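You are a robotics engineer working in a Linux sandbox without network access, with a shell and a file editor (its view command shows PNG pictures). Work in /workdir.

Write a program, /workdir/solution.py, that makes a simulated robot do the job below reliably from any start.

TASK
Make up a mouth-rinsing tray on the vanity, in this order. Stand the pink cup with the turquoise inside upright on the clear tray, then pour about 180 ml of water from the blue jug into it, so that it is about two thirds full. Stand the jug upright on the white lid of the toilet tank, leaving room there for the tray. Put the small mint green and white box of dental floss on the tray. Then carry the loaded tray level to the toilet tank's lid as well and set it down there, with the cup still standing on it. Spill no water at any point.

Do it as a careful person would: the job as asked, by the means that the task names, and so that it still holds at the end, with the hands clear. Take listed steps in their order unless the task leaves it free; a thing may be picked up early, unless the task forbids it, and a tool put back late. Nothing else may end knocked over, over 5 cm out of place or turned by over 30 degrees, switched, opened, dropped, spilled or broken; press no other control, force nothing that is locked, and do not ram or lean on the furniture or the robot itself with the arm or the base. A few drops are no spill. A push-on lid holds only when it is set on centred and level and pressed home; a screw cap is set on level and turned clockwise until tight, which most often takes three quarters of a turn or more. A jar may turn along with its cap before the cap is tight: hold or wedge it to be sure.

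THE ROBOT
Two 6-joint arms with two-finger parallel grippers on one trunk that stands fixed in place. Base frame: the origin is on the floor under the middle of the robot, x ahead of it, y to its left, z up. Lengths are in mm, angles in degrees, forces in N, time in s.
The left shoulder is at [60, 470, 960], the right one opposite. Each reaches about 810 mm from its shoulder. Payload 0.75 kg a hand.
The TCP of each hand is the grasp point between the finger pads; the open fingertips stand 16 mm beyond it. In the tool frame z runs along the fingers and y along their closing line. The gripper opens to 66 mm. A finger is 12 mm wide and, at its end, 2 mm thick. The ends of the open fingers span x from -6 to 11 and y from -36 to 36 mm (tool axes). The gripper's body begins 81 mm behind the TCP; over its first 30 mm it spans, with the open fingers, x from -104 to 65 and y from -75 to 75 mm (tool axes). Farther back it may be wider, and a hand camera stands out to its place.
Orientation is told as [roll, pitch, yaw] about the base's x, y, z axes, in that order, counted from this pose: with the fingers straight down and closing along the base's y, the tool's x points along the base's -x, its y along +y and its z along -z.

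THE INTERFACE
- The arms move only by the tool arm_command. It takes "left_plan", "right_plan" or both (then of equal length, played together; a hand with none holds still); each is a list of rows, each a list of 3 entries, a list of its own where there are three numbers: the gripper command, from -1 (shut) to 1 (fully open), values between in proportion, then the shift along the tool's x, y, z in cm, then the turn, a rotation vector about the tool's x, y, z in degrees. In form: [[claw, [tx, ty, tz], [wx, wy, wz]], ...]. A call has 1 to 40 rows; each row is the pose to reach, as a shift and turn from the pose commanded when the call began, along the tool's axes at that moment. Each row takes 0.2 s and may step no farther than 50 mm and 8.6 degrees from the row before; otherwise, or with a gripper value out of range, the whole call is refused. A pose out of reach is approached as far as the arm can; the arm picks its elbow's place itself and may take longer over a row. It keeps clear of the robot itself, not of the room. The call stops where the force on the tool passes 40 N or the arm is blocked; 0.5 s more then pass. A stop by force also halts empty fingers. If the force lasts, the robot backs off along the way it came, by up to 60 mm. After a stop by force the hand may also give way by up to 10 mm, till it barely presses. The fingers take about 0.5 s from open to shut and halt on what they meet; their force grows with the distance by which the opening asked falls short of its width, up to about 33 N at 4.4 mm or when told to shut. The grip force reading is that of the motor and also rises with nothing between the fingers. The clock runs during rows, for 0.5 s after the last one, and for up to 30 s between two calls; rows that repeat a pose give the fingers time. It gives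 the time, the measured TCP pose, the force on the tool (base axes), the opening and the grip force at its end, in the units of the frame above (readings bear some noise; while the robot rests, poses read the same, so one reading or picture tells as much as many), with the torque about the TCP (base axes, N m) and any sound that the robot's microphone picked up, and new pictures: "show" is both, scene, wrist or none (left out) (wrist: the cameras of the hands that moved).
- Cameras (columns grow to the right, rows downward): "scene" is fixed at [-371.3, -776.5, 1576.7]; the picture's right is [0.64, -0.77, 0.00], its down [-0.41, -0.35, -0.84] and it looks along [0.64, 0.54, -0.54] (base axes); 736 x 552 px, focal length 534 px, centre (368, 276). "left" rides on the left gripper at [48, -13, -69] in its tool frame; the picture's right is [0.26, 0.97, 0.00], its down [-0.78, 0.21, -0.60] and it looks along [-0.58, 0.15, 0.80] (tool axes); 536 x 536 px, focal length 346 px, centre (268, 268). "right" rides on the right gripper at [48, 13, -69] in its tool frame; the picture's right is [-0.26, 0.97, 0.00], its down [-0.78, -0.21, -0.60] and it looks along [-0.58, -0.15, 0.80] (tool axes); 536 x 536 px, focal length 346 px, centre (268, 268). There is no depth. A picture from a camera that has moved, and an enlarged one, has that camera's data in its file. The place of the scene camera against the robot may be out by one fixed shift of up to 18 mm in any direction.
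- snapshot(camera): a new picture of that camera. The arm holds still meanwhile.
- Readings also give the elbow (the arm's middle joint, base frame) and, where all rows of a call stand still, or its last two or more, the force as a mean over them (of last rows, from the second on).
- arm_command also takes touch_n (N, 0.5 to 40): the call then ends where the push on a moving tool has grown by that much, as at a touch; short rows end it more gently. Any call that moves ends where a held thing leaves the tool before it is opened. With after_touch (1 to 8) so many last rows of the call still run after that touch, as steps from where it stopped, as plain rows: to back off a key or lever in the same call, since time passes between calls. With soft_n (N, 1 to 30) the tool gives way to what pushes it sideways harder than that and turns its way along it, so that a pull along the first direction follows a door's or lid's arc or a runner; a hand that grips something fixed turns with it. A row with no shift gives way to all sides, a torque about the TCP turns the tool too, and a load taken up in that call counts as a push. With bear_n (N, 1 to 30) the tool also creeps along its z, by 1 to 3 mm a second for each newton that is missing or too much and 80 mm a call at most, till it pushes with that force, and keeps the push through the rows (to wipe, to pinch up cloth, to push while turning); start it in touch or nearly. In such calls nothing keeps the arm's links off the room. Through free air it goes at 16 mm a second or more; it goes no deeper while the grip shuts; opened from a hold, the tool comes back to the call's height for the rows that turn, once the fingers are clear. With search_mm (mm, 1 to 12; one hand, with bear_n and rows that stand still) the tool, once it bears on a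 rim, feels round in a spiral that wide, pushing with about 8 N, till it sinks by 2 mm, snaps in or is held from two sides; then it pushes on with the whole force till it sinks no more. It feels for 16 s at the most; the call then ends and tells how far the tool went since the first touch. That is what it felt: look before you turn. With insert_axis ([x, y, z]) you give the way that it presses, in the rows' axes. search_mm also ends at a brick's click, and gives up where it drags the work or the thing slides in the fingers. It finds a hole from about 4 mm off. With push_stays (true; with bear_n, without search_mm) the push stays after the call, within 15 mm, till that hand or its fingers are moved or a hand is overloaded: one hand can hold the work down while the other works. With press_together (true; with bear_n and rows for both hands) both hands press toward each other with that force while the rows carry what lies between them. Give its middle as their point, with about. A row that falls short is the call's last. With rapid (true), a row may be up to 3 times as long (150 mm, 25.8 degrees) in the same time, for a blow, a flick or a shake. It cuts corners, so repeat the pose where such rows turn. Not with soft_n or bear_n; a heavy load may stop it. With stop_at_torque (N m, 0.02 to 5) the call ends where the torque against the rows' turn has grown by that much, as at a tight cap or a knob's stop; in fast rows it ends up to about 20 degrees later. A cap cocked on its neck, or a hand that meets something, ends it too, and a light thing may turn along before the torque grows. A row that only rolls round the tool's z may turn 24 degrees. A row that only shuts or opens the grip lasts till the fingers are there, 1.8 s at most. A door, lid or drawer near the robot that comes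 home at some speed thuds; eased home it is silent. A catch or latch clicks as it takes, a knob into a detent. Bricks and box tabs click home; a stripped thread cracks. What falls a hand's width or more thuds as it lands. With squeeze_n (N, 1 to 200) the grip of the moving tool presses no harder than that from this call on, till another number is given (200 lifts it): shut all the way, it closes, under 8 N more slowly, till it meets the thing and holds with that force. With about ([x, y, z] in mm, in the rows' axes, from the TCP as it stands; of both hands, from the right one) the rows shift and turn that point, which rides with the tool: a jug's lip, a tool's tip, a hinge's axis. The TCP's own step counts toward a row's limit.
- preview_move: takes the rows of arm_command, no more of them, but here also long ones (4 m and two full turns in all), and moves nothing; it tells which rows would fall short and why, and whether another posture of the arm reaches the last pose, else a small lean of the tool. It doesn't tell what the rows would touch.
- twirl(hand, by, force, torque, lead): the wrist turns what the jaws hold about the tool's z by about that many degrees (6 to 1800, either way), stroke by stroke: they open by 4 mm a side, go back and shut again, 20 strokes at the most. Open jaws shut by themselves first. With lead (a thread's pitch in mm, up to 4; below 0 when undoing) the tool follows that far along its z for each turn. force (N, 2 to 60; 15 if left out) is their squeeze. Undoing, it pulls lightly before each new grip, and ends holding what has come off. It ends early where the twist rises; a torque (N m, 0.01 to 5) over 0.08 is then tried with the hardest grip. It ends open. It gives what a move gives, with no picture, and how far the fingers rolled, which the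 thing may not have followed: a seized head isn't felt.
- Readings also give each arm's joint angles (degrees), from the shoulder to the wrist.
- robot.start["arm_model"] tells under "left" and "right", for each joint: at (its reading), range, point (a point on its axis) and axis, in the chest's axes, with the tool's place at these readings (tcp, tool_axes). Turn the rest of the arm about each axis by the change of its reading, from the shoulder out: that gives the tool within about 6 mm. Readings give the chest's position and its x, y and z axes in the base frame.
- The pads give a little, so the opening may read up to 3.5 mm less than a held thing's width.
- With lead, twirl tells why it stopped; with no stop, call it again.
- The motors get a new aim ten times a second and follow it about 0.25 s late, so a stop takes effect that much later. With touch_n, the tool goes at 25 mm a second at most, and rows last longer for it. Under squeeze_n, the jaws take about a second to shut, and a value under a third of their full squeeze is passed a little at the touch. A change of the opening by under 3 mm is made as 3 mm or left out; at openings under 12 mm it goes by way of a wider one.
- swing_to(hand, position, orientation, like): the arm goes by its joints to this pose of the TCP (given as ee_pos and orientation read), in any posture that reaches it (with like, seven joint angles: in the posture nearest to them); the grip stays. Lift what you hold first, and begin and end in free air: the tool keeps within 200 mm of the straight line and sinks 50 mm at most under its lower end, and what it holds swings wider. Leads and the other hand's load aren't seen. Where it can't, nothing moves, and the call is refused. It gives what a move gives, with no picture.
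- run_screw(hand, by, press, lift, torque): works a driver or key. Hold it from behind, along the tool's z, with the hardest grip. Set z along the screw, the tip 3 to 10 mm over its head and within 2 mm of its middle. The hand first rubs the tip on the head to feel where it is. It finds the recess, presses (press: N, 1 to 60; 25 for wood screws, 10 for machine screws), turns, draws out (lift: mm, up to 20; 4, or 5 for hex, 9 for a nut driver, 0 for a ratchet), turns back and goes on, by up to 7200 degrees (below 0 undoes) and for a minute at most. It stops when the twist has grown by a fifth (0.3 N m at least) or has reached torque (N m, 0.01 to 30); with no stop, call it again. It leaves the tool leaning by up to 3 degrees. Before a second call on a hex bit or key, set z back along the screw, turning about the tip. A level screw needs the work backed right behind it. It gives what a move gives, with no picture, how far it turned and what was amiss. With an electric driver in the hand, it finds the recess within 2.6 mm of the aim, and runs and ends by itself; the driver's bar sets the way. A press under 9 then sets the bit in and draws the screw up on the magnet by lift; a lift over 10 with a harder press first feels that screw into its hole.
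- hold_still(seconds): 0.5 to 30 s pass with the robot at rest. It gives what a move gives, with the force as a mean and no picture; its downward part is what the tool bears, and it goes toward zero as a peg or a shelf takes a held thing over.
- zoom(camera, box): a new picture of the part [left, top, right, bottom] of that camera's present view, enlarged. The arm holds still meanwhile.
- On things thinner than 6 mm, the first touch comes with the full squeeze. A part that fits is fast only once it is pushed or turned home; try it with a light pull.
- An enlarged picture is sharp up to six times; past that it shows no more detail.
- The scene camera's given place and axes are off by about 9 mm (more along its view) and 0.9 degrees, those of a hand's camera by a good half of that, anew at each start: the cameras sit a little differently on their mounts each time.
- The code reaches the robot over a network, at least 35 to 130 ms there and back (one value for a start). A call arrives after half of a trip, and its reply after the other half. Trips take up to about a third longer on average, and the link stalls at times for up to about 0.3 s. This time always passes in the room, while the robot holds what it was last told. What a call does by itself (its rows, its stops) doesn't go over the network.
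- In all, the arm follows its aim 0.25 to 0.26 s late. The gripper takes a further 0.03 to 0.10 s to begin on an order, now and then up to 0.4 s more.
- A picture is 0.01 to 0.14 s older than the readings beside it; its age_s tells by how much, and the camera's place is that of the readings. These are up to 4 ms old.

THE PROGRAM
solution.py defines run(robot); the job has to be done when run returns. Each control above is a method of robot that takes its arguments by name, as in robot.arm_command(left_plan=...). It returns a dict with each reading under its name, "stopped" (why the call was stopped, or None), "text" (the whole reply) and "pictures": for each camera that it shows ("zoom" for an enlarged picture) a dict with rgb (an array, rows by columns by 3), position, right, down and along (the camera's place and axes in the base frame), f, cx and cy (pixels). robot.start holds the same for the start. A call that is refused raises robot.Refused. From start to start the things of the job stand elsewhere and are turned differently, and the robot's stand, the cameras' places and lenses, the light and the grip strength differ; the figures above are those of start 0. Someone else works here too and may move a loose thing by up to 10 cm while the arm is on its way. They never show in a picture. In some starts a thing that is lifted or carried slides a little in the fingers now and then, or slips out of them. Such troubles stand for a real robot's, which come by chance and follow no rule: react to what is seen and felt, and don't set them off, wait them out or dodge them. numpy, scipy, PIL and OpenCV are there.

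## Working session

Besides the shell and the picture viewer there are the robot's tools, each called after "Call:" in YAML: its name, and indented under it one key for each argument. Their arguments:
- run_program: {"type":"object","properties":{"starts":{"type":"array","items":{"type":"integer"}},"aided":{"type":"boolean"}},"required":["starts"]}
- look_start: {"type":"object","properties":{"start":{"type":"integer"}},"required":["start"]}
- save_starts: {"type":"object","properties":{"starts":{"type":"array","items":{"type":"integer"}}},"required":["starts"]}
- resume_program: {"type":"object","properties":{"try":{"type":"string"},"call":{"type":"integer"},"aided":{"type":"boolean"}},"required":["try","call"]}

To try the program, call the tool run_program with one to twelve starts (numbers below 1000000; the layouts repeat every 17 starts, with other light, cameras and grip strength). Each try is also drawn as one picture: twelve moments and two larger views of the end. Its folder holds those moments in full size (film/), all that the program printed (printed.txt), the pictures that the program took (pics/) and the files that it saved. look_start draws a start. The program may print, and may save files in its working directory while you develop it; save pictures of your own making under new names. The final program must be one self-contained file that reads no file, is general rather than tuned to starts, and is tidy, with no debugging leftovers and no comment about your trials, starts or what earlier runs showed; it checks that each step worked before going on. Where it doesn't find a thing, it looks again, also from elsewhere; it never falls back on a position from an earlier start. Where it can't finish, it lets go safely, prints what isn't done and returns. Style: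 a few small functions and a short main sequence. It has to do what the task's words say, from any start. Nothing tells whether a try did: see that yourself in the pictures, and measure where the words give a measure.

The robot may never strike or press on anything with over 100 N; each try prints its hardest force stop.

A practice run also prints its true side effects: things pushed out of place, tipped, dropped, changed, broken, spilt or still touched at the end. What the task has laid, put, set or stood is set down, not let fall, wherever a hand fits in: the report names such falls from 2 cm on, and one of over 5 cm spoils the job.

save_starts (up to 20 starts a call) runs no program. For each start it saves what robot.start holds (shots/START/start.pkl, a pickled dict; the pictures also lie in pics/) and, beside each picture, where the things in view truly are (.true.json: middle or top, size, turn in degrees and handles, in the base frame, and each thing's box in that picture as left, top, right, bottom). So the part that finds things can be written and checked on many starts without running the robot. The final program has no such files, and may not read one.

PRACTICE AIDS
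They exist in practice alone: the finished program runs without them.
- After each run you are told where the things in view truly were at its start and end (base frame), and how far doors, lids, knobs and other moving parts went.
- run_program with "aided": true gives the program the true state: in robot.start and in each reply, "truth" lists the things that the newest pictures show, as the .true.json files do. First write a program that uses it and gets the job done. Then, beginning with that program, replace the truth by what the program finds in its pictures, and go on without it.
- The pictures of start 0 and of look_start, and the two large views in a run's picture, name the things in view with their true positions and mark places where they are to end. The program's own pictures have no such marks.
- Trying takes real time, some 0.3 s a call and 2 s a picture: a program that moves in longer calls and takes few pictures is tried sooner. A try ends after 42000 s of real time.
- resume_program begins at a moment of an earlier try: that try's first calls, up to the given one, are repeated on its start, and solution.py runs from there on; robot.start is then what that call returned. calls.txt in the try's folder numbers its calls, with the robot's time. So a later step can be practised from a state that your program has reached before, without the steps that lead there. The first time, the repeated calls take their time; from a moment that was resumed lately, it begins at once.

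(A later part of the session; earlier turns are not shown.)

```bash
cd /workdir && cat build.sh && ./build.sh && wc -l dev/final.py && awk 'length>120' dev/final.py | head && ls dev && ls runs 2>/dev/null | tail; ls
```

```text
#!/bin/bash
cd /workdir; python3 - <<'P'
import glob
text='\n\n'.join(open(f).read().rstrip('\n')+'\n' for f in sorted(glob.glob('src/*.py')))
open('lib.py','w').write(text)
open('dev/final.py','w').write(''.join(l for l in text.splitlines(True) if not l.strip().startswith("print('")))
P
1491 dev/final.py
__pycache__
base.py
drv.py
ed.py
final.py
final_034.py
fingers.py
fit1.py
fit2.py
fit3.py
fric.py
fric2.py
fric3.py
h_bite.py
h_hoist.py
h_move.py
h_rel.py
h_shuttle.py
layouts.pkl
mk_tankset.py
mk_trayset.py
mont.py
nn.sh
off.py
old
rec.py
rect.py
s010.py
s012.py
state
study1.py
study2.py
study3.py
study4.py
study5.py
study6.py
study7.py
study8.py
study9.py
t_app.py
t_app2.py
t_app3.py
t_bal.py
t_basket.py
t_bite.py
t_cal.py
t_cmd.py
t_corner.py
t_early.py
t_ev.py
t_find.py
t_floss.py
t_floss2.py
t_floss3.py
t_force.py
t_jug.py
t_lag.py
t_lag2.py
t_level.py
t_level2.py
t_lip.py
t_map.py
t_moved.py
t_prof.py
t_rect.py
t_shift.py
t_show.py
t_slip.py
t_slip2.py
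t_stop.py
t_tank.py
t_tau.py
t_there.py
t_tint.py
t_tray.py
t_tray2.py
t_tray3.py
t_vol.py
vis.py
vol.py
wrap.py
x_shoulder.py
036_start1129
036_start1133
036_start1135
036_start1143
036_start1156
036_start1166
036_start1174
036_start1185
036_start1188
037_start101
__pycache__
build.sh
dev
lib.py
pics
runs
shots
solution.py
src
start0
summ.py
```

```bash
cd /workdir && sed -n 1,520p dev/final.py
```

```text
"""Make up a mouth-rinsing tray: cup on the tray, water in the cup, jug and tray to the toilet tank.

Lengths are in mm, angles in degrees, poses are 4 x 4 matrices. The arms are first calibrated
from their own pictures; from then on every pose is a true pose in the room.
"""
import itertools
from dataclasses import dataclass, replace

import cv2
import numpy as np
from scipy.ndimage import gaussian_filter1d, map_coordinates
from scipy.optimize import brentq, least_squares
from scipy.spatial.distance import cdist
from scipy.spatial.transform import Rotation

X, Y, Z = np.eye(3)


class Trouble(Exception):
    """A step cannot be finished."""


# ---------------------------------------------------------------- geometry

def unit(v):
    return np.asarray(v, float) / np.linalg.norm(v)


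def turn(vector):
    return cv2.Rodrigues(np.radians(np.asarray(vector, float)))[0]


def turn_vector(rotation):
    return np.degrees(Rotation.from_matrix(rotation).as_rotvec())


def frame(place=(0, 0, 0), rotation=np.eye(3)):
    pose = np.eye(4)
    pose[:3, :3], pose[:3, 3] = rotation, place
    return pose


def inverse(pose):
    return frame(-pose[:3, 3] @ pose[:3, :3], pose[:3, :3].T)


def apply(pose, points):
    return np.asarray(points, float) @ pose[:3, :3].T + pose[:3, 3]


def shifted(pose, by):
    return frame(by) @ pose


def raised(pose, by):
    return shifted(pose, by * Z)


def backed(pose, by):
    return pose @ frame([0, 0, -by])


def spun(angle):
    return frame(rotation=turn(angle * Z))


def heading(angle):
    return np.array([np.cos(np.radians(angle)), np.sin(np.radians(angle)), 0.0])


def bearing(v):
    return np.degrees(np.arctan2(v[1], v[0]))


def wrapped(angle, period=360):
    return (angle + period / 2) % period - period / 2


def axes(z, x):
    """The rotation with this z axis and its x axis as near to x as can be."""
    z = unit(z)
    x = unit(x - z * (x @ z))
    return np.c_[x, np.cross(z, x), z]


def tilt(pose):
    return np.degrees(np.arccos(np.clip(pose[2, 2], -1, 1)))


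def apart(a, b):
    """Horizontal distance between two poses."""
    return np.linalg.norm(a[:2, 3] - b[:2, 3])


def upright(pose, height):
    """The pose stood straight, with its origin at a height."""
    return frame([*pose[:2, 3], height]) @ spun(bearing(pose[:, 0]))


def line(a, b, step, swing):
    """Poses after a up to b, no more than step (mm) and swing (degrees) from each other."""
    shift, twist = b[:3, 3] - a[:3, 3], turn_vector(b[:3, :3] @ a[:3, :3].T)
    count = int(max(np.linalg.norm(shift) / step, np.linalg.norm(twist) / swing)) + 1
    return [frame(b[:3, 3] - t * shift, turn(-t * twist) @ b[:3, :3]) for t in np.arange(count)[::-1] / count]


# ---------------------------------------------------------------- the arms

# The elbow is kept well bent: a straight arm reads its own friction as a great force, and stops.
JOINT_RANGE = np.array([[-170, 170], [-95, 68], [40, 156], [-170, 170], [12, 123], [-170, 170]])
STRETCHED = 58.0
FRICTION = np.array([0.1, 0.15, 0.25, 0.05, 0.1, 0.0])  # how far each joint trails its command
FLANGE = np.array([[0, 0, 1.0], [0, 1, 0], [-1, 0, 0]])
DOWN = np.diag([-1.0, 1, -1])
# Expected size of an arm's errors: joint zeros, place and lean of its foot, place and turn of its camera.
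ERROR_SIZE = np.array([1, 1, 1, 2.5, 2.5, 3, 6, 6, 8, 0.4, 0.4, 6, 6, 6, 0.5, 0.5, 0.5])
OPEN = 66.0


class Arm:
    """One arm: its kinematics with their calibrated errors, and its motions."""

    def __init__(self, robot, side):
        self.robot, self.side, self.reading = robot, side, robot.start
        self.sign = 1 if side == "right" else -1
        self.shoulder = np.array([60.0, -470 * self.sign, 960])
        along = unit([-0.5767, -0.1528 * self.sign, 0.8025])
        self.mount = frame([48, 13 * self.sign, -69], axes(along, np.array([-0.256 * self.sign, 0.9667, 0])))
        self.errors = np.zeros(len(ERROR_SIZE))
        self.aim = self.read_pose()         # the pose last commanded
        self.goal = self.joints()           # the joint angles last asked for
        self.way = np.zeros(6)              # which way each joint last went
        self.sag = np.zeros(6)              # how far the joints have been found to give
        self.drag = 0.0                     # and the shoulder to lag as it rises
        self.opening = OPEN
        self.hold = None                    # what the fingers hold, and how
        self.heard_fall = False

    def forward(self, q):
        s = self.sign
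        upper = turn(s * q[0] * Z) @ turn(q[1] * Y)
        fore = upper @ turn((q[2] - 90) * Y)
        hand = fore @ turn(s * q[3] * X) @ turn(q[4] * Y) @ turn(s * q[5] * X)
        return frame(self.shoulder + upper @ [60, 0, 300] + 300 * fore[:, 0] + 200 * hand[:, 0], hand @ FLANGE)

    def backward(self, pose):
        """Joint angles for a pose or an array of poses; out of reach, the elbow comes out beyond its range."""
        x, y, z = np.moveaxis(pose[..., :3, 3] - 200 * pose[..., :3, 2] - self.shoulder, -1, 0)
        upper, crook = np.hypot(60, 300), np.arctan2(60, 300)
        span = np.clip(np.sqrt(x * x + y * y + z * z), 10, upper + 299.9)
        swing, lift = np.arctan2(y, x), np.arctan2(np.hypot(x, y), z) - crook
        lift = lift - np.arccos((upper ** 2 + span ** 2 - 300 ** 2) / (2 * upper * span))
        elbow = np.pi + crook - np.arccos((upper ** 2 + 300 ** 2 - span ** 2) / (600 * upper))
        fore = Rotation.from_euler("ZY", np.stack([swing, lift + elbow - np.pi / 2], -1)).as_matrix()
        m = np.swapaxes(fore, -1, -2) @ pose[..., :3, :3] @ FLANGE.T
        q = np.stack([swing, lift, elbow, np.arctan2(m[..., 1, 0], -m[..., 2, 0]),
                      np.arccos(np.clip(m[..., 0, 0], -1, 1)), np.arctan2(m[..., 0, 1], m[..., 0, 2])], -1)
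        return np.degrees(q) * [self.sign, 1, 1, self.sign, 1, self.sign]

    def foot(self, errors):
        return frame(self.shoulder + errors[6:9], turn([*errors[9:11], 0])) @ frame(-self.shoulder)

    def lens(self, errors=None):
        """The camera in the tool's frame."""
        errors = self.errors if errors is None else errors
        return frame(self.mount[:3, 3] + errors[11:14], turn(errors[14:]) @ self.mount[:3, :3])

    def pose_at(self, q, errors=None):
        errors = self.errors if errors is None else errors
        return self.foot(errors) @ self.forward(q + errors[:6])

    def joints_for(self, pose):
        return self.backward(inverse(self.foot(self.errors)) @ pose) - self.errors[:6]

    def leeway(self, pose):
        """By how many degrees the most strained joint is within its range at this pose."""
        q = self.joints_for(pose)
        return np.minimum(q - JOINT_RANGE[:, 0], JOINT_RANGE[:, 1] - q).min(-1)

    def read_pose(self):
        rotation = Rotation.from_euler("xyz", self.reading[self.side + "_orientation"], degrees=True)
        return frame(self.reading[self.side + "_ee_pos"], rotation.as_matrix() @ DOWN)

    def joints(self):
        return self.backward(self.read_pose())

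    def pose(self):
        return self.pose_at(self.joints())

    def goal_pose(self):
        return self.pose_at(self.goal)

    def width(self):
        return self.reading[self.side + "_width"]

    def send(self, aims, **options):
        """Play commanded poses as rows, in as many calls as it takes."""
        for first in range(0, len(aims), 40):
            steps = [inverse(self.aim) @ aim for aim in aims[first:first + 40]]
            rows = [[2 * self.opening / OPEN - 1, (s[:3, 3] / 10).tolist(), turn_vector(s[:3, :3]).tolist()]
                    for s in steps]
            self.reading = self.robot.arm_command(**{self.side + "_plan": rows}, **options)
            self.aim = aims[first + len(rows) - 1]
            self.heard_fall |= "thud" in self.reading["text"]
            if self.reading["stopped"] or "out of reach" in self.reading["text"]:
                self.aim, self.goal, self.drag = self.read_pose(), self.joints(), 0.0
                raise Trouble(f"the {self.side} arm was stopped: {self.reading['stopped'] or 'out of reach'}")

    def follow(self, path, retries=2):
        """Go through a list of joint angles, with sag and friction made up for."""
        aims = [self.aim]
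        for q in path:
            self.way = np.clip(self.way + 6 * (q - self.goal), -1, 1)
            if q[2] < STRETCHED:
                self.way[1:3] = self.way[1 + abs(q - self.goal)[1:3].argmax()]
            self.goal = q
            lead = self.sag + FRICTION * self.way
            lead[1] -= (1 - self.way[1]) / 2 * (1.2 + 1.1 * np.sin(np.radians(q[1])) + self.drag)
            aims += line(aims[-1], self.forward(q + lead), 48, 8.4)
        try:
            self.send(aims[1:])
        except Trouble as trouble:
            if not (retries and self.goal[2] < STRETCHED and "force" in str(trouble)):
                raise
            self.follow(path[cdist(path, [self.goal]).argmin():], retries - 1)

    def bent(self, q, shoulder, elbow=0.0, swing=0.0, slew=0.0):
        """The pose that a posture comes to as the arm bends and slews, while the hand only swings about the upright."""
        rotation = turn((swing + self.sign * slew) * Z) @ self.pose_at(q)[:3, :3]
        wrist = apply(self.pose_at(q + [slew, shoulder, elbow, 0, 0, 0]), -200 * Z)
        return frame(wrist + 200 * rotation[:, 2], rotation)

    def in_turns(self, path):
        """The path with shoulder and elbow taking turns, by a higher way, where a stretched arm draws in or out.

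        Moving against each other there, they would read their friction as a force that stops the arm.
        """
        def strained(row):
            return row[1][2] < STRETCHED and np.prod((row[1] - row[0])[1:3]) < -2e-3

        def lifted(q, shoulder):
            return self.joints_for(self.bent(q, shoulder - q[1]))

        def ramp(a, b):
            return np.linspace(a, b, 1 + int(np.ceil(abs(b - a))))[1:]

        rows = []
        for is_strained, pairs in itertools.groupby(zip([self.goal, *path], path), strained):
            starts, ends = zip(*pairs)
            first, last, top = starts[0], ends[-1], min(starts[0][1], ends[-1][1])
            if is_strained:
                ends = ([lifted(first, angle) for angle in ramp(first[1], top)] + [lifted(q, top) for q in ends]
                        + [lifted(last, angle) for angle in ramp(top, last[1])])
            rows += ends
        return rows

    def move(self, *poses, step=25, swing=5):
        """Go along straight lines through the poses, starting and ending gently."""
        corners = [self.goal_pose(), *poses]
        fine = [p for a, b in zip(corners, corners[1:]) for p in line(a, b, step / 8, swing / 8)]
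        self.follow(self.in_turns(self.joints_for(np.array(fine)[eased(len(fine))])))

    def miss(self):
        return self.pose()[:3, 3] - self.goal_pose()[:3, 3]

    def learn(self):
        """Take note of how far the joints, moving freely, have stayed off their goal."""
        miss = self.goal - self.joints()
        if self.way[1] < 0:
            self.drag, miss[1] = np.clip(self.drag - miss[1], -1.5, 3 * (self.goal[2] > STRETCHED)), 0
        self.sag = np.clip(self.sag + 0.9 * miss, -3, 3)

    def settle(self, within=2.0):
        """Take out what the soft joints have left of the way to the goal."""
        for _ in range(5):
            miss = self.goal - self.joints()
            if np.linalg.norm(self.miss()) < within and abs(miss).max() < 0.6 or self.goal[2] < STRETCHED:
                break
            self.learn()
            self.way[:3] = np.where(abs(miss) > 0.12, np.sign(miss), self.way)[:3]
            self.follow([self.goal])

    def relax(self):
        """Stop pushing and lifting: the goal becomes the pose that the arm has got to."""
        self.goal, self.way, self.sag, self.drag = self.joints(), np.zeros(6), np.zeros(6), 0.0
        self.follow([self.goal])

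    def grip(self, opening, squeeze=200):
        """Set the fingers and return the width that they came to."""
        self.opening = opening
        self.send([self.aim] * 5, squeeze_n=squeeze)
        return self.width()

    def look(self):
        picture = self.robot.snapshot(camera=self.side)["pictures"][self.side]
        return View(picture, self.pose() @ self.lens(), self.joints())


def eased(count):
    """Indices into count fine steps, up to eight at a time, with a slow start and end."""
    done, pace, indices = 0, 0, []
    while done < count:
        pace = int(min(pace + 2, 8, max(1, 1.5 * np.sqrt(count - done)), count - done))
        done += pace
        indices.append(done - 1)
    return indices


# ---------------------------------------------------------------- the things

VANITY_TOP = 780.0          # the room's frame is tied to the top of the vanity
VANITY = frame([400, 130, VANITY_TOP])      # about its middle
AROUND = np.array([heading(a) for a in np.arange(0, 360, 5.0)])


def ring(radius, height):
    return radius * AROUND + height * Z


class Vessel:
    """A round, tapering vessel with a rim. Its frame has its origin under the middle of its foot."""

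    def __init__(self, name, foot, top, rim, height, bevel, hues, inside):
        self.name, self.foot, self.top, self.rim, self.height, self.hues = name, foot, top, rim, height, hues
        self.inside = inside            # inner radius at the bottom and at the top, and the bottom's height
        self.parts = [np.vstack([ring(foot - bevel, 0), ring(foot, bevel), ring(top, height - 4)]),
                      np.vstack([ring(rim, height - 3), ring(rim, height)])]
        self.points = np.vstack([ring(foot + (rim - foot) * t, height * t)[::4] for t in np.linspace(0, 1, 4)])
        self.flare = np.degrees(np.arctan2(top - foot, height - 4))


CUP = Vessel("cup", 26.8, 37.3, 38.3, 90, 0.1, [(175, 203), (325, 360)], (25.0, 35.8, 3))
JUG = Vessel("jug", 44.7, 55.6, 59.3, 125, 2.3, [(197, 228)], (42.5, 53.5, 3))
VESSELS = {"cup": CUP, "jug": JUG}


# ---------------------------------------------------------------- seeing

LOOSE = (20, 20, 15, 6, 6, 0.01)            # how far a fit may shift and turn a thing
STANDING = (20, 20, 2, 0.1, 0.1, 0.01)


class View:
    """A picture with its camera's pose and the joint angles that it was taken at."""

    def __init__(self, picture, camera, joints=None):
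        self.camera, self.joints, self.focal = camera, joints, picture["f"]
        self.centre = np.array([picture["cx"], picture["cy"]]) - 0.5
        rgb = picture["rgb"].astype(np.float32)
        pale = rgb[(np.ptp(rgb, axis=2) < 0.2 * rgb.max(2)) & (rgb.max(2) > 110)]
        white = np.median(pale, axis=0) if len(pale) > 2000 else np.ones(3, np.float32)
        self.rgb = rgb * (white.mean() / white)
        self.hsv = cv2.cvtColor(cv2.GaussianBlur(self.rgb, (0, 0), 0.7), cv2.COLOR_RGB2HSV)
        self.dark = (self.hsv[..., 2] < 60) & (self.hsv[..., 2] * self.hsv[..., 1] < 16)

    def project(self, points):
        local = apply(inverse(self.camera), points)
        return self.centre + self.focal * local[..., :2] / np.maximum(local[..., 2:], 1)

    def onto(self, pixels, height):
        """Where the pixels' rays meet a level plane."""
        rays = np.c_[(pixels - self.centre) / self.focal, np.ones(len(pixels))] @ self.camera[:3, :3].T
        return self.camera[:3, 3] + rays * (height - self.camera[2, 3]) / rays[:, 2:]

    def coloured(self, hues):
        hue, saturation, value = np.moveaxis(self.hsv, 2, 0)
        return np.any([(hue >= a) & (hue <= b) for a, b in hues], axis=0) & (saturation > 0.27) & (value > 30)

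    def evidence(self, hues):
        """Per pixel: 1 where it has one of the hues, -1 where it has not, 0 where it is too dark to tell."""
        return np.where(self.coloured(hues), 1.0, np.where(self.dark, 0.0, -1.0))


def sample(image, pixels, outside=0.0, order=1):
    return map_coordinates(image, [pixels[..., 1], pixels[..., 0]], order=order, cval=outside, output=float)


def outline(view, parts):
    """Points on the silhouette of a union of convex parts, and their outward normals in the picture."""
    hulls, found = [], []
    for corners in parts:
        pixels = view.project(corners)
        order = cv2.convexHull(pixels.astype(np.float32), returnPoints=False)[:, 0]
        order = np.r_[order, order[0]]
        sides = np.diff(pixels[order], axis=0)
        lengths = np.linalg.norm(sides, axis=1) + 1e-9
        hulls.append((corners[order], pixels[order[:-1]], sides[:, ::-1] * [1, -1] / lengths[:, None], lengths))
    for corners, _, normals, lengths in hulls:
        ends = np.r_[0, np.cumsum(lengths)]
        marks = np.linspace(0, ends[-1], int(np.clip(ends[-1] / 4, 24, 300)), endpoint=False)
        points = np.stack([np.interp(marks, ends, c) for c in corners.T], axis=1)
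        pixels, free = view.project(points), np.ones(len(marks), bool)
        for other, starts, others_normals, _ in hulls:
            if other is not corners:
                free &= ((pixels[:, None] - starts) * others_normals).sum(2).max(1) > 1
        found.append((points[free], normals[np.searchsorted(ends, marks, "right") - 1][free]))
    return np.vstack([f[0] for f in found]), np.vstack([f[1] for f in found])


def edges(view, paint, pixels, normals, reach):
    """Where the paint ends along each normal. Returns the offsets, which were found, which could be seen."""
    offsets = np.arange(-reach - 2, reach + 2.1, 0.5)
    probes = pixels[:, None] + normals[:, None] * offsets[:, None]
    fall = -2 * gaussian_filter1d(sample(paint, probes), 1.6, axis=1, order=1)
    rows, best = np.arange(len(pixels)), np.clip(fall.argmax(1), 1, len(offsets) - 2)
    before, peak, after = (fall[rows, best + k] for k in (-1, 0, 1))
    at = offsets[best] + 0.25 * (before - after) / np.minimum(before - 2 * peak + after, -1e-6)
    hidden = sample(view.dark, probes, outside=1, order=0) > 0
    seen = ~(hidden & ((abs(offsets) <= 2) | (abs(offsets - at[:, None]) <= 2.5))).any(1)
    return at, seen & (peak > 5) & (abs(at) < reach), seen


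def fit_outline(view, paint, parts, pose, slack, reaches=(14, 10, 6, 4, 3, 3)):
    """Fit a pose to a silhouette. slack: how far it may shift and turn along its own axes.

    Returns the pose, the information matrix of those six freedoms and the share of the outline that fits.
    """
    start, prior, moved = pose, np.diag(1 / np.square(slack)), np.zeros(6)
    for reach in reaches:
        points, normals = outline(view, [apply(pose, part) for part in parts])
        pixels = view.project(points)
        at, found, seen = edges(view, paint, pixels, normals, reach)
        local = apply(inverse(pose), points)
        nudges = [frame(0.01 * d[:3], turn(0.01 * d[3:])) for d in np.eye(6)]
        slopes = np.stack([((view.project(apply(pose @ n, local)) - pixels) * normals).sum(1) for n in nudges], 1) * 100
        step = np.zeros(6)
        for _ in range(6):
            weights = found / (1 + ((at - slopes @ step) / (reach / 5)) ** 2) / (reach / 3) ** 2
            information = slopes.T @ (slopes * weights[:, None]) + prior
            step = np.linalg.solve(information, slopes.T @ (weights * at) - prior @ moved)
        moved += step
        pose = start @ frame(moved[:3], turn(moved[3:]))
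    fitting = found & (abs(at - slopes @ step) < 1)
    return pose, information, fitting.sum() / max(seen.sum(), np.clip(0.35 * len(seen), 20, 50))


def vessel_paint(view, vessel):
    red, green, blue = np.moveaxis(view.rgb, 2, 0)
    return np.maximum(blue - red, 0) if vessel is JUG else abs(green - red)


def best_place(view, evidence, parts, places):
    """The one of the places where the shape has its colour just inside its silhouette and not outside."""
    best, best_score = None, 0.15
    mouth = parts[-1][::9] * [0.8, 0.8, 1]
    for cell in np.unique(places // 100, axis=0):
        near = places[(places // 100 == cell).all(1)]
        near = near[sample(evidence, view.project(near[:, None] + mouth), order=0).mean(1) > 0]
        if len(near) == 0 or apply(inverse(view.camera), near.mean(0) + mouth.mean(0))[2] < 90:
            continue
        points, normals = outline(view, [part + near.mean(0) for part in parts])
        pixels = view.project(points[::3] + (near - near.mean(0))[:, None])
        inner, outer = (sample(evidence, pixels + k * normals[::3], order=0) for k in (-5, 5))
        scores = np.minimum(inner, -outer).mean(1) + 0.2 * inner.mean(1)
        if scores.max() > best_score:
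            best, best_score = near[scores.argmax()], scores.max()
    return best


def sight_vessel(view, vessel, near=VANITY, span=370, slack=LOOSE):
    """The pose and information matrix of a vessel that stands within span of the pose near, or None."""
    steps = np.arange(-span, span + 1, min(5, span / 10))
    places = near[:3, 3] + np.array([[x, y, 0] for x in steps for y in steps])
    for place in (best_place(view, view.evidence(vessel.hues), vessel.parts, places), near[:3, 3]):
        if place is not None:
            pose, information, share = fit_outline(view, vessel_paint(view, vessel), vessel.parts, frame(place), slack)
            if share > 0.6:
                return pose, information
    return None


# ---------------------------------------------------------------- calibration

FINGER_CORNERS = np.array([[7.5, -33.7, 17.2], [7.5, 33.7, 17.2]])    # of the open fingers, in the tool's frame


def finger_corners(arm, views):
    """The pixels of the two fingers' corners, from what stays dark in all views."""
    dark = (np.max([v.rgb.max(2) for v in views], axis=0) < 110).astype(np.uint8)
    labels = cv2.connectedComponents(dark)[1]
    ways = [(0.3, -0.95), (-0.68, -0.73)] if arm.side == "right" else [(0.68, -0.73), (-0.3, -0.95)]
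    corners = []
    for border, way in zip((labels[240:400, 0], labels[240:400, -1]), ways):
        rows, columns = np.nonzero(labels == np.bincount(border[border > 0], minlength=1).argmax())
        pixels = np.c_[columns, rows]
        corners.append(pixels[(pixels @ way).argmax()])
    return np.array(corners, float)


def calibrate(arms, views):
    """Fit the arms' errors to their views of the standing cup and jug. Returns the typical misfit."""
    sightings = []
    for (k, arm), (j, vessel) in itertools.product(enumerate(arms), enumerate((CUP, JUG))):
        for view in views[arm.side]:
            if found := sight_vessel(view, vessel):
                spread = np.linalg.inv(found[1])[:5, :5] + np.diag([0.3, 0.3, 0.3, 0.1, 0.1]) ** 2
                sightings.append((k, j, view.joints, inverse(view.camera) @ found[0], found[0][:2, 3],
                                  np.linalg.cholesky(np.linalg.inv(spread)).T))
    if any(sum(s[:2] == key for s in sightings) < 2 for key in itertools.product((0, 1), (0, 1))):
        return np.inf
    corners = [finger_corners(arm, views[arm.side]) for arm in arms]
    lens = views["left"][0]

    def misfits(values):
        places, errors = values[:4].reshape(2, 2), values[4:].reshape(2, -1)
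        rows = []
        for k, j, joints, seen, _, weight in sightings:
            back = inverse(arms[k].pose_at(joints, errors[k]) @ arms[k].lens(errors[k]) @ seen)
            rows.append(weight @ np.r_[apply(back, [*places[j], VANITY_TOP]), np.degrees([-back[1, 2], back[0, 2]])])
        for arm, error, pixels in zip(arms, errors, corners):
            expected = lens.project(apply(lens.camera @ inverse(arm.lens(error)), FINGER_CORNERS))
            rows += [(expected - pixels).ravel() / 1.5, error / ERROR_SIZE]
        return np.concatenate(rows)

    places = [np.median([s[4] for s in sightings if s[1] == j], axis=0) for j in (0, 1)]
    values = np.concatenate(places + [arm.errors for arm in arms])
    for loss in ("soft_l1", "cauchy"):
        values = least_squares(misfits, values, loss=loss, f_scale=2.5, max_nfev=30).x
    for arm, errors in zip(arms, values[4:].reshape(2, -1)):
        arm.errors = errors
```

```bash
cd /workdir && sed -n 520,1000p dev/final.py
```

```text
        arm.errors = errors
        for view in views[arm.side]:
            view.camera = arm.pose_at(view.joints) @ arm.lens()
    return np.percentile(np.linalg.norm(misfits(values)[:5 * len(sightings)].reshape(-1, 5), axis=1), 85)


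# ---------------------------------------------------------------- telling where things stand

TRAY_SIZE, TRAY_FLOOR = np.array([200.0, 105, 28]), 4.0
TANK_SIZE, TANK_TOP = np.array([222.0, 520]), 720.0
FLOSS_SIZE = np.array([42.0, 18, 48])
MINT = [(140, 174)]
HANDLE = np.array([[r, 0, 117] for r in range(66, 90, 4)] + [[87, 0, z] for z in range(45, 117, 6)], float)


def slab(length, width, corner, low, high):
    """Corner points of a box whose upright edges are rounded."""
    flat = corner * AROUND[1::3] + np.sign(AROUND[1::3]) * [length / 2 - corner, width / 2 - corner, 0]
    return np.vstack([flat + low * Z, flat + high * Z])


FLOSS_LID = np.vstack([slab(31 + 2 * out, 7 + 2 * out, out, 41.3 - up, 42.7 + up)
                       for out, up in 5.25 * AROUND[0:19:6, :2]])


def grid(length, width, height):
    steps = np.linspace(-0.5, 0.5, 7)
    return np.array([[x * length, y * width, height] for x in steps for y in steps])


def from_above(view, image, middle, span, scale):
    """An image laid out on the level plane through middle, scale mm to the cell, x across and y down."""
    steps = scale * np.arange(-round(span / scale), round(span / scale) + 1)
    points = middle + steps[None, :, None] * X + steps[:, None, None] * Y
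    return sample(image, view.project(points)).astype(np.float32)


def edge_fields(view, layer, middle, span, scale):
    """Seen from above: which way lines run (as a doubled angle), and which way the layer's image rises."""
    fine = from_above(view, view.hsv[..., 2], middle, span, scale / 2)
    down, across = np.gradient(cv2.GaussianBlur(fine, (0, 0), 0.7) - cv2.GaussianBlur(fine, (0, 0), 3))
    moments = np.dstack([across ** 2 - down ** 2, 2 * across * down, across ** 2 + down ** 2])
    moments = cv2.GaussianBlur(moments, (0, 0), 2)
    lines = (moments[..., :2] / (moments[..., 2:] + 0.12))[::2, ::2]
    image, usable = (from_above(view, a, middle, span, scale) for a in layer(view))
    slopes = 4 * np.dstack(np.gradient(cv2.GaussianBlur(image, (0, 0), 1.4))[::-1])
    weights = cv2.erode(usable, np.ones((7, 7))) / np.hypot(np.linalg.norm(slopes, axis=2), 1)
    return np.dstack([lines, slopes * weights[..., None]])


def find_rectangle(views, layer, middle, span, size, yaws, scale):
    """The level rectangle within span of middle that has a line along each side, and stands out inside of these.

    layer: gives an image of a view in which it stands out, and the part to go by. Returns a pose and a score.
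    """
    reach = scale * round((span + np.hypot(*size) / 2) / scale + 8)
    fields = [edge_fields(view, layer, middle, reach, scale) for view in views]
    count, best = len(fields[0]), (-np.inf,)
    half = np.round(np.asarray(size) / 2 / scale).astype(int)
    within = np.hypot(*(np.mgrid[:count, :count] - count // 2)) * scale <= span
    for yaw in yaws:
        spin, total = cv2.getRotationMatrix2D((count // 2, count // 2), yaw, 1), 1.0 * within
        turned = np.array([cv2.warpAffine(field, spin, (count, count)) for field in fields])
        for k in range(4):
            out, twice = (heading(n * (yaw + 90 * k))[:2].astype(np.float32) for n in (1, 2))
            edge = (np.maximum(turned[..., :2] @ twice, 0) ** 2 * (0.15 - turned[..., 2:] @ out)).mean(0)
            side = cv2.blur(np.rot90(edge, k).copy(), (1, int(0.8 * half[1 - k % 2]) * 2 + 1))
            total *= (np.rot90(np.roll(side, -half[k % 2], 1), -k).clip(0) + 0.01) ** 0.25
        row, column = np.unravel_index(total.argmax(), total.shape)
        if total[row, column] > best[0]:
            offset = (np.array([column, row, count // 2]) - count // 2) * scale
            best = total[row, column], frame(middle, turn(yaw * Z)) @ frame(offset)
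    return best[1], best[0]


def tint_layer(view):
    """How greenish the pale parts of a view are: the clear tray shows by its tint."""
    tint = np.log(view.rgb[..., 1].clip(20) / view.rgb[..., 0].clip(20)).clip(-0.1, 0.1)
    return tint / 0.015, (view.hsv[..., 2] > 100) & (view.hsv[..., 1] < 0.25)


def bright_layer(view):
    fingers = cv2.morphologyEx(view.dark.astype(np.uint8), cv2.MORPH_OPEN, np.ones((9, 9)))
    return np.log(view.hsv[..., 2].clip(20)) / 0.1, 1 - fingers


def sight_tray(views, near, span):
    rim, yaws = raised(near, TRAY_SIZE[2]), np.arange(-90, 90, 2.0)
    for reach, scale in ((span, 2.0), (6, 0.8)):
        rim, score = find_rectangle(views, tint_layer, rim[:3, 3], reach, TRAY_SIZE[:2], yaws, scale)
        yaws = bearing(rim[:, 0]) + np.arange(-2, 2.1, 0.4)
    return raised(rim, -TRAY_SIZE[2]) if score > (0.08 if apart(rim, near) < 6 else 0.15) else None


def sight_tank(views, near, span):
    edge, score = find_rectangle(views, bright_layer, near[:3, 3] - 5 * Z, span, TANK_SIZE, range(-10, 11), 2.5)
    return raised(edge, 5) if score > 0.2 else None


def sight_floss(view, near, span):
    """The pose of the foot of the standing floss box, by its mint green lid, or None."""
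    paint = np.maximum(view.rgb[..., 1] - view.rgb[..., 0], 0)
    count, labels, stats, _ = cv2.connectedComponentsWithStats(view.coloured(MINT).astype(np.uint8))
    for label in sorted(range(1, count), key=lambda k: -stats[k, cv2.CC_STAT_AREA])[:8]:
        points = view.onto(np.argwhere(labels == label)[:, ::-1], near[2, 3] + FLOSS_SIZE[2] - 4)[:, :2]
        if len(points) < 80 or np.linalg.norm(points.mean(0) - near[:2, 3]) > span + 10:
            continue
        spread, ways = np.linalg.eigh(np.cov(points.T))
        if 8 ** 2 < spread[1] < 18 ** 2:
            guess = frame([*points.mean(0), near[2, 3]], turn(bearing(ways[:, 1]) * Z))
            pose, _, share = fit_outline(view, paint, [FLOSS_LID], guess, (8, 8, 2, 0.1, 0.1, 20), (8, 6, 4, 3, 3))
            if share > 0.7:
                return pose
    return None


def handle_bearing(views, jug):
    """Which way the standing jug's handle points."""
    bearings = np.arange(-180, 180, 2.0)
    points = np.array([HANDLE @ turn(b * Z).T for b in bearings]) + jug[:3, 3]
    votes = 0
    for view in views:
        evidence = view.evidence(JUG.hues)
        body = view.project(apply(jug, np.vstack(JUG.parts))).astype(np.int32)
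        cv2.fillConvexPoly(evidence, cv2.convexHull(body), 0)
        votes += sample(evidence, view.project(points)).mean(1)
    return bearings[gaussian_filter1d(votes, 1, mode="wrap").argmax()]


def sight(name, views, near, span):
    """The pose of a thing that stands within span of the pose near, or None."""
    if name in ("tray", "tank"):
        return (sight_tray if name == "tray" else sight_tank)(views, near, span)
    if name == "floss":
        poses = [pose for view in views if (pose := sight_floss(view, near, span)) is not None]
    else:
        poses = [found[0] for view in views if (found := sight_vessel(view, VESSELS[name], near, span, STANDING))]
    if not poses:
        return None
    place = frame([*np.median(poses, axis=0)[:2, 3], near[2, 3]])
    yaw = bearing(near[:, 0])
    if name == "floss":
        yaw += wrapped(bearing(poses[-1][:, 0]) - yaw, 180)
    elif name == "jug" and len(views) > 1:
        yaw = handle_bearing(views, place)
    return place @ spun(yaw)


def is_there(name, view, pose):
    """Whether a view from close by has a thing's colour inside its outline at a pose, and not outside."""
    parts, hues = ([FLOSS_LID], MINT) if name == "floss" else (VESSELS[name].parts, VESSELS[name].hues)
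    points, normals = outline(view, [apply(pose, part) for part in parts])
    margins = 7 * view.focal * normals / apply(inverse(view.camera), points)[:, 2:].clip(50)
    evidence = np.where(view.coloured(np.add(hues, (-12, 12))), 1.0, -1.0 * (view.hsv[..., 2] > 120))
    inner, outer = (sample(evidence, view.project(points) + k * margins, order=0) for k in (-1, 1))
    return np.minimum(inner, -outer.clip(-1, 0.4)).mean() > 0.01


# ---------------------------------------------------------------- measuring water

def bore(vessel, height):
    bottom, top, floor = vessel.inside
    return np.interp(height, (floor, vessel.height), (bottom, top))


def volume(vessel, level):
    """The water (ml) in an upright vessel that is filled to a level."""
    heights = np.linspace(vessel.inside[2], level, 100)
    return np.pi * np.mean(bore(vessel, heights) ** 2) * np.ptp(heights) / 1000


def capacity(angle):
    """The water (ml) that the jug keeps when it is tipped by an angle."""
    heights = np.linspace(JUG.inside[2], JUG.height, 100)
    radii = bore(JUG, heights)
    chord = np.clip((radii[-1] - (JUG.height - heights) / np.tan(np.radians(angle))) / radii, -1, 1)
    return np.mean(radii ** 2 * (np.arccos(chord) - chord * np.sqrt(1 - chord ** 2))) * np.ptp(heights) / 1000


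def brim_angle(water):
    """How far the jug is tipped when this much water just reaches its lip."""
    return brentq(lambda angle: capacity(angle) - np.clip(water, 1, 850), 1, 89)


def water_line(view, vessel, pose):
    """The height at which the far inner wall of a vessel turns grey, or None if it shows no such line."""
    heights = np.arange(vessel.height - 6, 20, -0.25)
    wall = bore(vessel, heights)[:, None, None] * AROUND + heights[:, None, None] * Z
    eye = apply(inverse(pose), view.camera[:3, 3])
    mouth = wall + (eye - wall) * (vessel.height - wall[..., 2:]) / (eye[2] - wall[..., 2:])
    open_to_view = np.linalg.norm(mouth[..., :2], axis=2) < vessel.inside[1] - 3
    grey = (view.rgb[..., 0] + 3) / (view.rgb.max(2) + 10)
    steps = 10 * gaussian_filter1d(sample(grey, view.project(apply(pose, wall))), 4, axis=0, order=1)
    scores = (steps.clip(-0.15, 0.15) * open_to_view).sum(1) / np.maximum(open_to_view.sum(1), 14)
    return heights[scores.argmax()] if scores.max() > 0.06 else None


def water_in(views, vessel, near):
    """The water (ml) in a standing vessel, or None."""
    lines = [water_line(view, vessel, found[0]) for view in views if (found := sight_vessel(view, vessel, near, 20))]
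    lines = [height for height in lines if height is not None]
    return volume(vessel, np.median(lines)) if lines else None


# ---------------------------------------------------------------- keeping clear

SHAPES = {      # upright prisms in each thing's own frame: middle, height, half length and width, rounding
    "stand": [((-200, 0), 835, (378, 640), 0), ((60, 470), 1000, (0, 0), 75), ((60, -470), 1000, (0, 0), 75)],
    "tank": [((0, 0), 0, (111, 260), 0),                # the tank's lid and, as seen from there,
             ((-170, 820), 60, (300, 480), 0)],         # the vanity,
    "room": [((140, 820), 180, (203, 480), 0),          # the basket and the taps,
             ((155, 820), 310, (203, 480), 0),          # the bottles,
             ((-140, 1200), 310, (310, 110), 0),        # the caddy,
             ((320, 0), 3000, (200, 2000), 0),          # the wall,
             ((0, -500), 3000, (700, 215), 0)],         # and the shower curtain
    "cup": [((0, 0), 30, (0, 0), 31), ((0, 0), 90, (0, 0), 38.3)],
    "jug": [((0, 0), 125, (0, 0), 59)],
    "handle": [((77, 0), 125, (20, 9), 0)],
    "floss": [((0, 0), 48, (21, 9), 0)],
    "tray": [((0, s * 50), 28, (100, 3), 0) for s in (-1, 1)] + [((s * 97, 0), 28, (3, 52), 0) for s in (-1, 1)],
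}
TWINS = {"jug": "handle", "tank": "room"}       # shapes that share a pose


def finger_points(opening, depths=range(0, 76, 15)):
    return np.array([[2.5 + a * (5.5 + 0.33 * d), b * (opening / 2 + out), 17 - d] for d in depths
                     for a in (-1, 0, 1) for b in (-1, 1) for out in (0.08 * d, 2 + 0.33 * d)])


FINGERS_SHUT = finger_points(0)
HAND_BODY = np.array([*itertools.product((-35, 0, 35), range(-75, 76, 25), (-81, -110)),
                      *itertools.product((-104, -70), (-28, 0, 28), (-81, -140)),
                      *itertools.product((40, 65), (-22, 0, 22), (-62, -85)),
                      *itertools.product((-40, 40), (-40, 40), (-160, -230))], float)


def hand_points(pose, opening=OPEN):
    return apply(pose, np.vstack([FINGERS_SHUT + np.sign(FINGERS_SHUT) * Y * opening / 2, HAND_BODY]))


def arm_points(arm, pose):
    q = arm.joints_for(pose)
    elbow = arm.shoulder + turn(arm.sign * q[0] * Z) @ turn(q[1] * Y) @ [60, 0, 300]
    forearm = np.linspace(apply(pose, [0, 0, -200]), elbow, 6)
    return np.vstack([hand_points(pose), *(forearm + 40 * way for way in (X, Y, Z, -X, -Y, -Z))])


class Room:
    """The two arms, and the poses of the things that they must keep clear of."""

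    def __init__(self, robot):
        self.left, self.right = Arm(robot, "left"), Arm(robot, "right")
        self.at = {"stand": frame()}
        self.note("tank", frame([690, -480, TANK_TOP]))     # a rough place to keep clear of and to look at
        self.reserved = np.zeros((0, 3))        # points that the other arm and its load are yet to pass
        self.water = {"cup": 0.0}               # ml, or None while it is not known
        self.calibrated = False
        self.unseen = ["tank", "tray", "floss"]

    def note(self, name, pose):
        self.at[name] = self.at[TWINS.get(name, name)] = pose

    def other(self, arm):
        return self.right if arm is self.left else self.left

    def clearance(self, points, ignore=()):
        gaps = []
        for name in self.at.keys() - set(ignore):
            local = apply(inverse(self.at[name]), points)
            for middle, height, half, radius in SHAPES[name]:
                beyond = abs(local[:, :2] - middle) - half
                sideways = np.hypot(*np.maximum(beyond, 0).T) + np.minimum(beyond.max(1), 0) - radius
                gaps.append(np.maximum(sideways, local[:, 2] - height).min())
        return min(gaps)

    def others_points(self, arm):
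        """Points of the other arm and its load."""
        other = self.other(arm)
        load = [apply(other.goal_pose() @ inverse(other.hold.grip), other.hold.load.points)] if other.hold else []
        return np.vstack([arm_points(other, other.goal_pose()), self.reserved, *load])

    def space(self, arm, pose):
        """How far the empty hand at this pose is from everything, the other arm included."""
        between = cdist(arm_points(arm, pose), self.others_points(arm)).min()
        return min(self.clearance(hand_points(pose, arm.opening)), between - 30)


def joint_path(arm, start, end):
    """Joint angles on a straight line from start to end, in rows of a moderate pace."""
    probe = [arm.forward(start + t * (end - start)) for t in np.linspace(0, 1, 12)]
    count = 12 * max(len(line(a, b, 4, 0.8)) for a, b in zip(probe, probe[1:]))
    return [start + (end - start) * (i + 1) / count for i in eased(count)]


def travel(arm, room, pose):
    """Take the empty hand to a pose through free air, by a higher way where the direct one is not clear."""
    here = arm.goal_pose()
    need = min(25, *(room.space(arm, p) - 2 for p in (here, pose)))
    home = np.array([arm.sign * bearing(pose[:3, 3] + here[:3, 3] - 2 * arm.shoulder), -12, 85, 0, 95, 0])
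    exits, entries = ([[]] + [[arm.joints_for(p)] for p in (raised(end, 50), backed(end, 60), raised(end, 110))
                              if arm.leeway(p) > -2] for end in (here, pose))
    for middle, first, last in itertools.product(([], [home]), exits, entries):
        stops = [arm.goal, *first, *middle, *last, arm.joints_for(pose)]
        path = arm.in_turns([q for a, b in zip(stops, stops[1:]) for q in joint_path(arm, a, b)])
        if all(room.space(arm, arm.pose_at(q)) >= need for q in path):
            arm.sag, arm.drag = np.zeros(6), 0.0
            return arm.follow(path)
    raise Trouble(f"no clear way for the {arm.side} arm")


def park(arm, room):
    """Take the hand out of the way, if it is empty."""
    pose = frame([300, -430 * arm.sign, 1080], DOWN)
    if not arm.hold and apart(pose, arm.goal_pose()) > 5:
        travel(arm, room, pose)


# ---------------------------------------------------------------- looking

LOOKS = {       # what to have in the picture, from how many places, at which elevations and distances
    "cup": (CUP.points, 2, (50, 62), (240,)),
    "jug": (np.vstack([JUG.points, ring(95, 100)[::4]]), 3, (45, 56), (300,)),
    "floss": (grid(110, 110, 40), 2, (60, 75), (230,)),
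    "tray": (grid(230, 150, 28), 2, (70, 88), (240, 280)),
    "tank": (grid(260, 560, 0), 3, (55, 75), (420, 480)),
}
SEARCH = [frame([x, y, VANITY_TOP]) for x, y in ((335, -10), (300, 200), (530, 0), (300, 380), (450, 200))]


def in_sight(arm, pose, points, blockers):
    """The share of the points that the hand's camera has in its picture, behind neither a finger nor a blocker."""
    eye, local = arm.lens()[:3, 3], apply(inverse(pose), points)
    seen = apply(inverse(arm.lens()), local)
    share = (np.copysign(OPEN / 2, local[:, 1] - eye[1]) - eye[1]) / (local[:, 1] - eye[1] + 1e-9)
    passes = eye + share[:, None] * (local - eye)
    hidden = (passes[:, 2] < 22) & (passes[:, 0] < 14 + 0.6 * (17 - passes[:, 2]))
    blockers, far = apply(inverse(pose), blockers) - eye, np.linalg.norm(local - eye, axis=1, keepdims=True)
    along = (local - eye) / far @ blockers.T
    hidden |= ((np.sum(blockers ** 2, axis=1) - along ** 2 < 14 ** 2) & (along > 0) & (along < far)).any(1)
    return np.mean((abs(seen[:, :2]).max(1) < 0.73 * seen[:, 2]) & ~hidden)


def outlooks(arm, room, target, bearings, elevations, distances):
    """Free poses within reach that have the target in the open part of the hand camera's picture."""
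    lens = arm.lens()
    gaze = axes(lens[:3, :3] @ [0, -0.3, 1], X)
    rolls = np.array([spun(roll) @ frame(rotation=gaze.T) @ frame(-lens[:3, 3]) for roll in range(0, 360, 20)])
    for b, e, distance in itertools.product(bearings, elevations, distances):
        away = np.cos(np.radians(e)) * heading(b) + np.sin(np.radians(e)) * Z
        poses = frame(target + distance * away, axes(-away, heading(b + 90))) @ rolls
        q = abs(arm.joints_for(poses))
        for pose in poses[(arm.leeway(poses) > 5) & (q[:, 3] < 85) & (q[:, 5] < 135)]:
            if room.space(arm, pose) > 35:
                yield pose


def survey(arm, room, points, count, elevations, distances, bearings=range(0, 360, 30)):
    """Pictures that show the points well, from postures that differ as much as can be."""
    poses = list(outlooks(arm, room, points.mean(0), bearings, elevations, distances))
    if not poses:
        return []
    other = room.other(arm)
    blockers = arm_points(other, other.goal_pose())
    shares = np.array([in_sight(arm, pose, points, blockers) for pose in poses])
    poses = np.array(poses)[shares >= shares.max() - 0.05 * count]
    postures = arm.joints_for(poses)
    chosen, weighted = [abs(postures - arm.goal).max(1).argmin()], postures * [1, 1.5, 1, 1, 1.5, 0.4]
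    while len(chosen) < count:
        chosen.append(cdist(weighted, weighted[chosen]).min(1).argmax())
    views = []
    while chosen:
        nearest = min(chosen, key=lambda i: abs(postures[i] - arm.goal).max())
        chosen.remove(nearest)
        travel(arm, room, poses[nearest])
        views.append(arm.look())
    return views


def find(arm, room, name):
    """Look for a thing where it was last seen, then elsewhere, and note its pose. Returns the views of it."""
    park(room.other(arm), room)
    points, count, elevations, distances = LOOKS[name]
    places = [room.at[name]] * 2 + SEARCH if name in room.at else SEARCH[name == "floss":] + SEARCH[:1]
    for tries in range(len(places)):
        near = places.pop(0)
        views = survey(arm, room, apply(near, points), count + (tries > 0), elevations, distances)
        if views and (pose := sight(name, views, near, 170)) is not None:
            room.note(name, pose)
            if apart(pose, near) < 70:
                return views
            places.insert(0, pose)
    raise Trouble(f"the {name} is not to be seen")


def get_bearings(room):
    """Calibrate both arms on the cup and the jug, wherever these stand."""
    arms = room.left, room.right
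    views = {arm.side: [arm.look()] for arm in arms}
    for _ in range(4):
        for vessel in (CUP, JUG):
            if found := [f for view in views["left"] + views["right"] if (f := sight_vessel(view, vessel))]:
                room.note(vessel.name, upright(found[-1][0], VANITY_TOP))
        points = np.vstack([apply(room.at[name], vessel.points) if name in room.at else apply(VANITY, grid(400, 500, 0))
                            for name, vessel in VESSELS.items()])
        for arm in arms:
            park(room.other(arm), room)
            views[arm.side] = survey(arm, room, points, 6, (45, 60, 75, 88), (250, 330))
        misfit = calibrate(arms, views)
        if misfit < 5:
            break
    else:
        raise Trouble("the pictures of the cup and the jug do not agree")
    for name in ("cup", "jug", "floss"):
        if (pose := sight(name, views["left"] + views["right"], VANITY, 370)) is not None:
            room.note(name, pose)
    room.calibrated = True


def look_around(room):
    while room.unseen:
        find(room.left if room.unseen[0] == "floss" else room.right, room, room.unseen[0])
        room.unseen.pop(0)


# ---------------------------------------------------------------- gripping and carrying

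STANDOFF = 70.0     # how far back from a grip the hand stops to look


def wall_grips(place, flare, pitches, depth):
    """Ways to pinch a wall that faces +x and leans out by flare, at a place that lies depth under its rim.

    The hand is pitched along the wall, with the middle of the fingers' touch at that place.
    """
    out, up = turn(flare * Y) @ X, turn(flare * Y) @ Z
    for pitch, flip in itertools.product(sorted({*pitches, *np.negative(pitches)}), (1, -1)):
        down = -turn(pitch * out) @ up
        rotation = axes(down, flip * np.cross(out, down))
        middle = 2.5 * rotation[1, 0] + np.clip(17 * down[1], -4.5, 4.5) + 0.9 * depth * down[1] / down[2]
        yield frame(place - middle * Y, rotation)


def rim_grips(vessel, radius, depth, pitches, step):
    grips = list(wall_grips(np.array([radius, 0, vessel.height - depth]), vessel.flare, pitches, depth))
    return [spun(around) @ grip for around in range(0, 360, step) for grip in grips]


def plain_lift(arm, pose, grip, count):
    return [raised(pose, 40)]


def elbow_lift(arm, pose, grip, count=1):
    """Lift by the elbow: with the full jug far out, the shoulder has only the strength to hold it."""
    return [arm.bent(arm.joints_for(pose @ grip), 0, -7) @ inverse(grip)]


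def hoist(arm, pose, grip, count):
    """Lift by the elbow, swing the load in round the wrist so that the shoulder can rise, and swing it back.

    The elbow goes on rising, so that its friction keeps in step with the shoulder's, and the arm slews off the basket.
    """
    q = arm.joints_for(pose @ grip)
    swing = wrapped(arm.sign * q[0] - bearing(pose[:3, 3] - apply(pose @ grip, -200 * Z))) - 108
    stops = [(0, -8, 0, 0), (0, -9, swing, 6), (-7, -10, swing, 6), (min(26 - q[1], -12), -11, 0, 6)]
    return [arm.bent(q, *row) @ inverse(grip) for a, b in zip(stops, stops[1:]) for row in np.linspace(a, b, count)]


@dataclass
class Load:
    """How a thing is carried."""
    name: str
    grips: list             # the hand's possible poses in the thing's frame
    opening: float
    squeeze: float
    widths: tuple           # what the fingers' opening may read while they hold it
    points: np.ndarray
    along: tuple = ()       # what goes with it
    deeper: float = 0.0     # how far the fingers go on from the grip, to end on the thing's floor
    slide: float = 0.0      # how far up from the grip they may be seen to have slid
    lift: callable = plain_lift     # gives its poses on the way up, count of them to each stretch
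```

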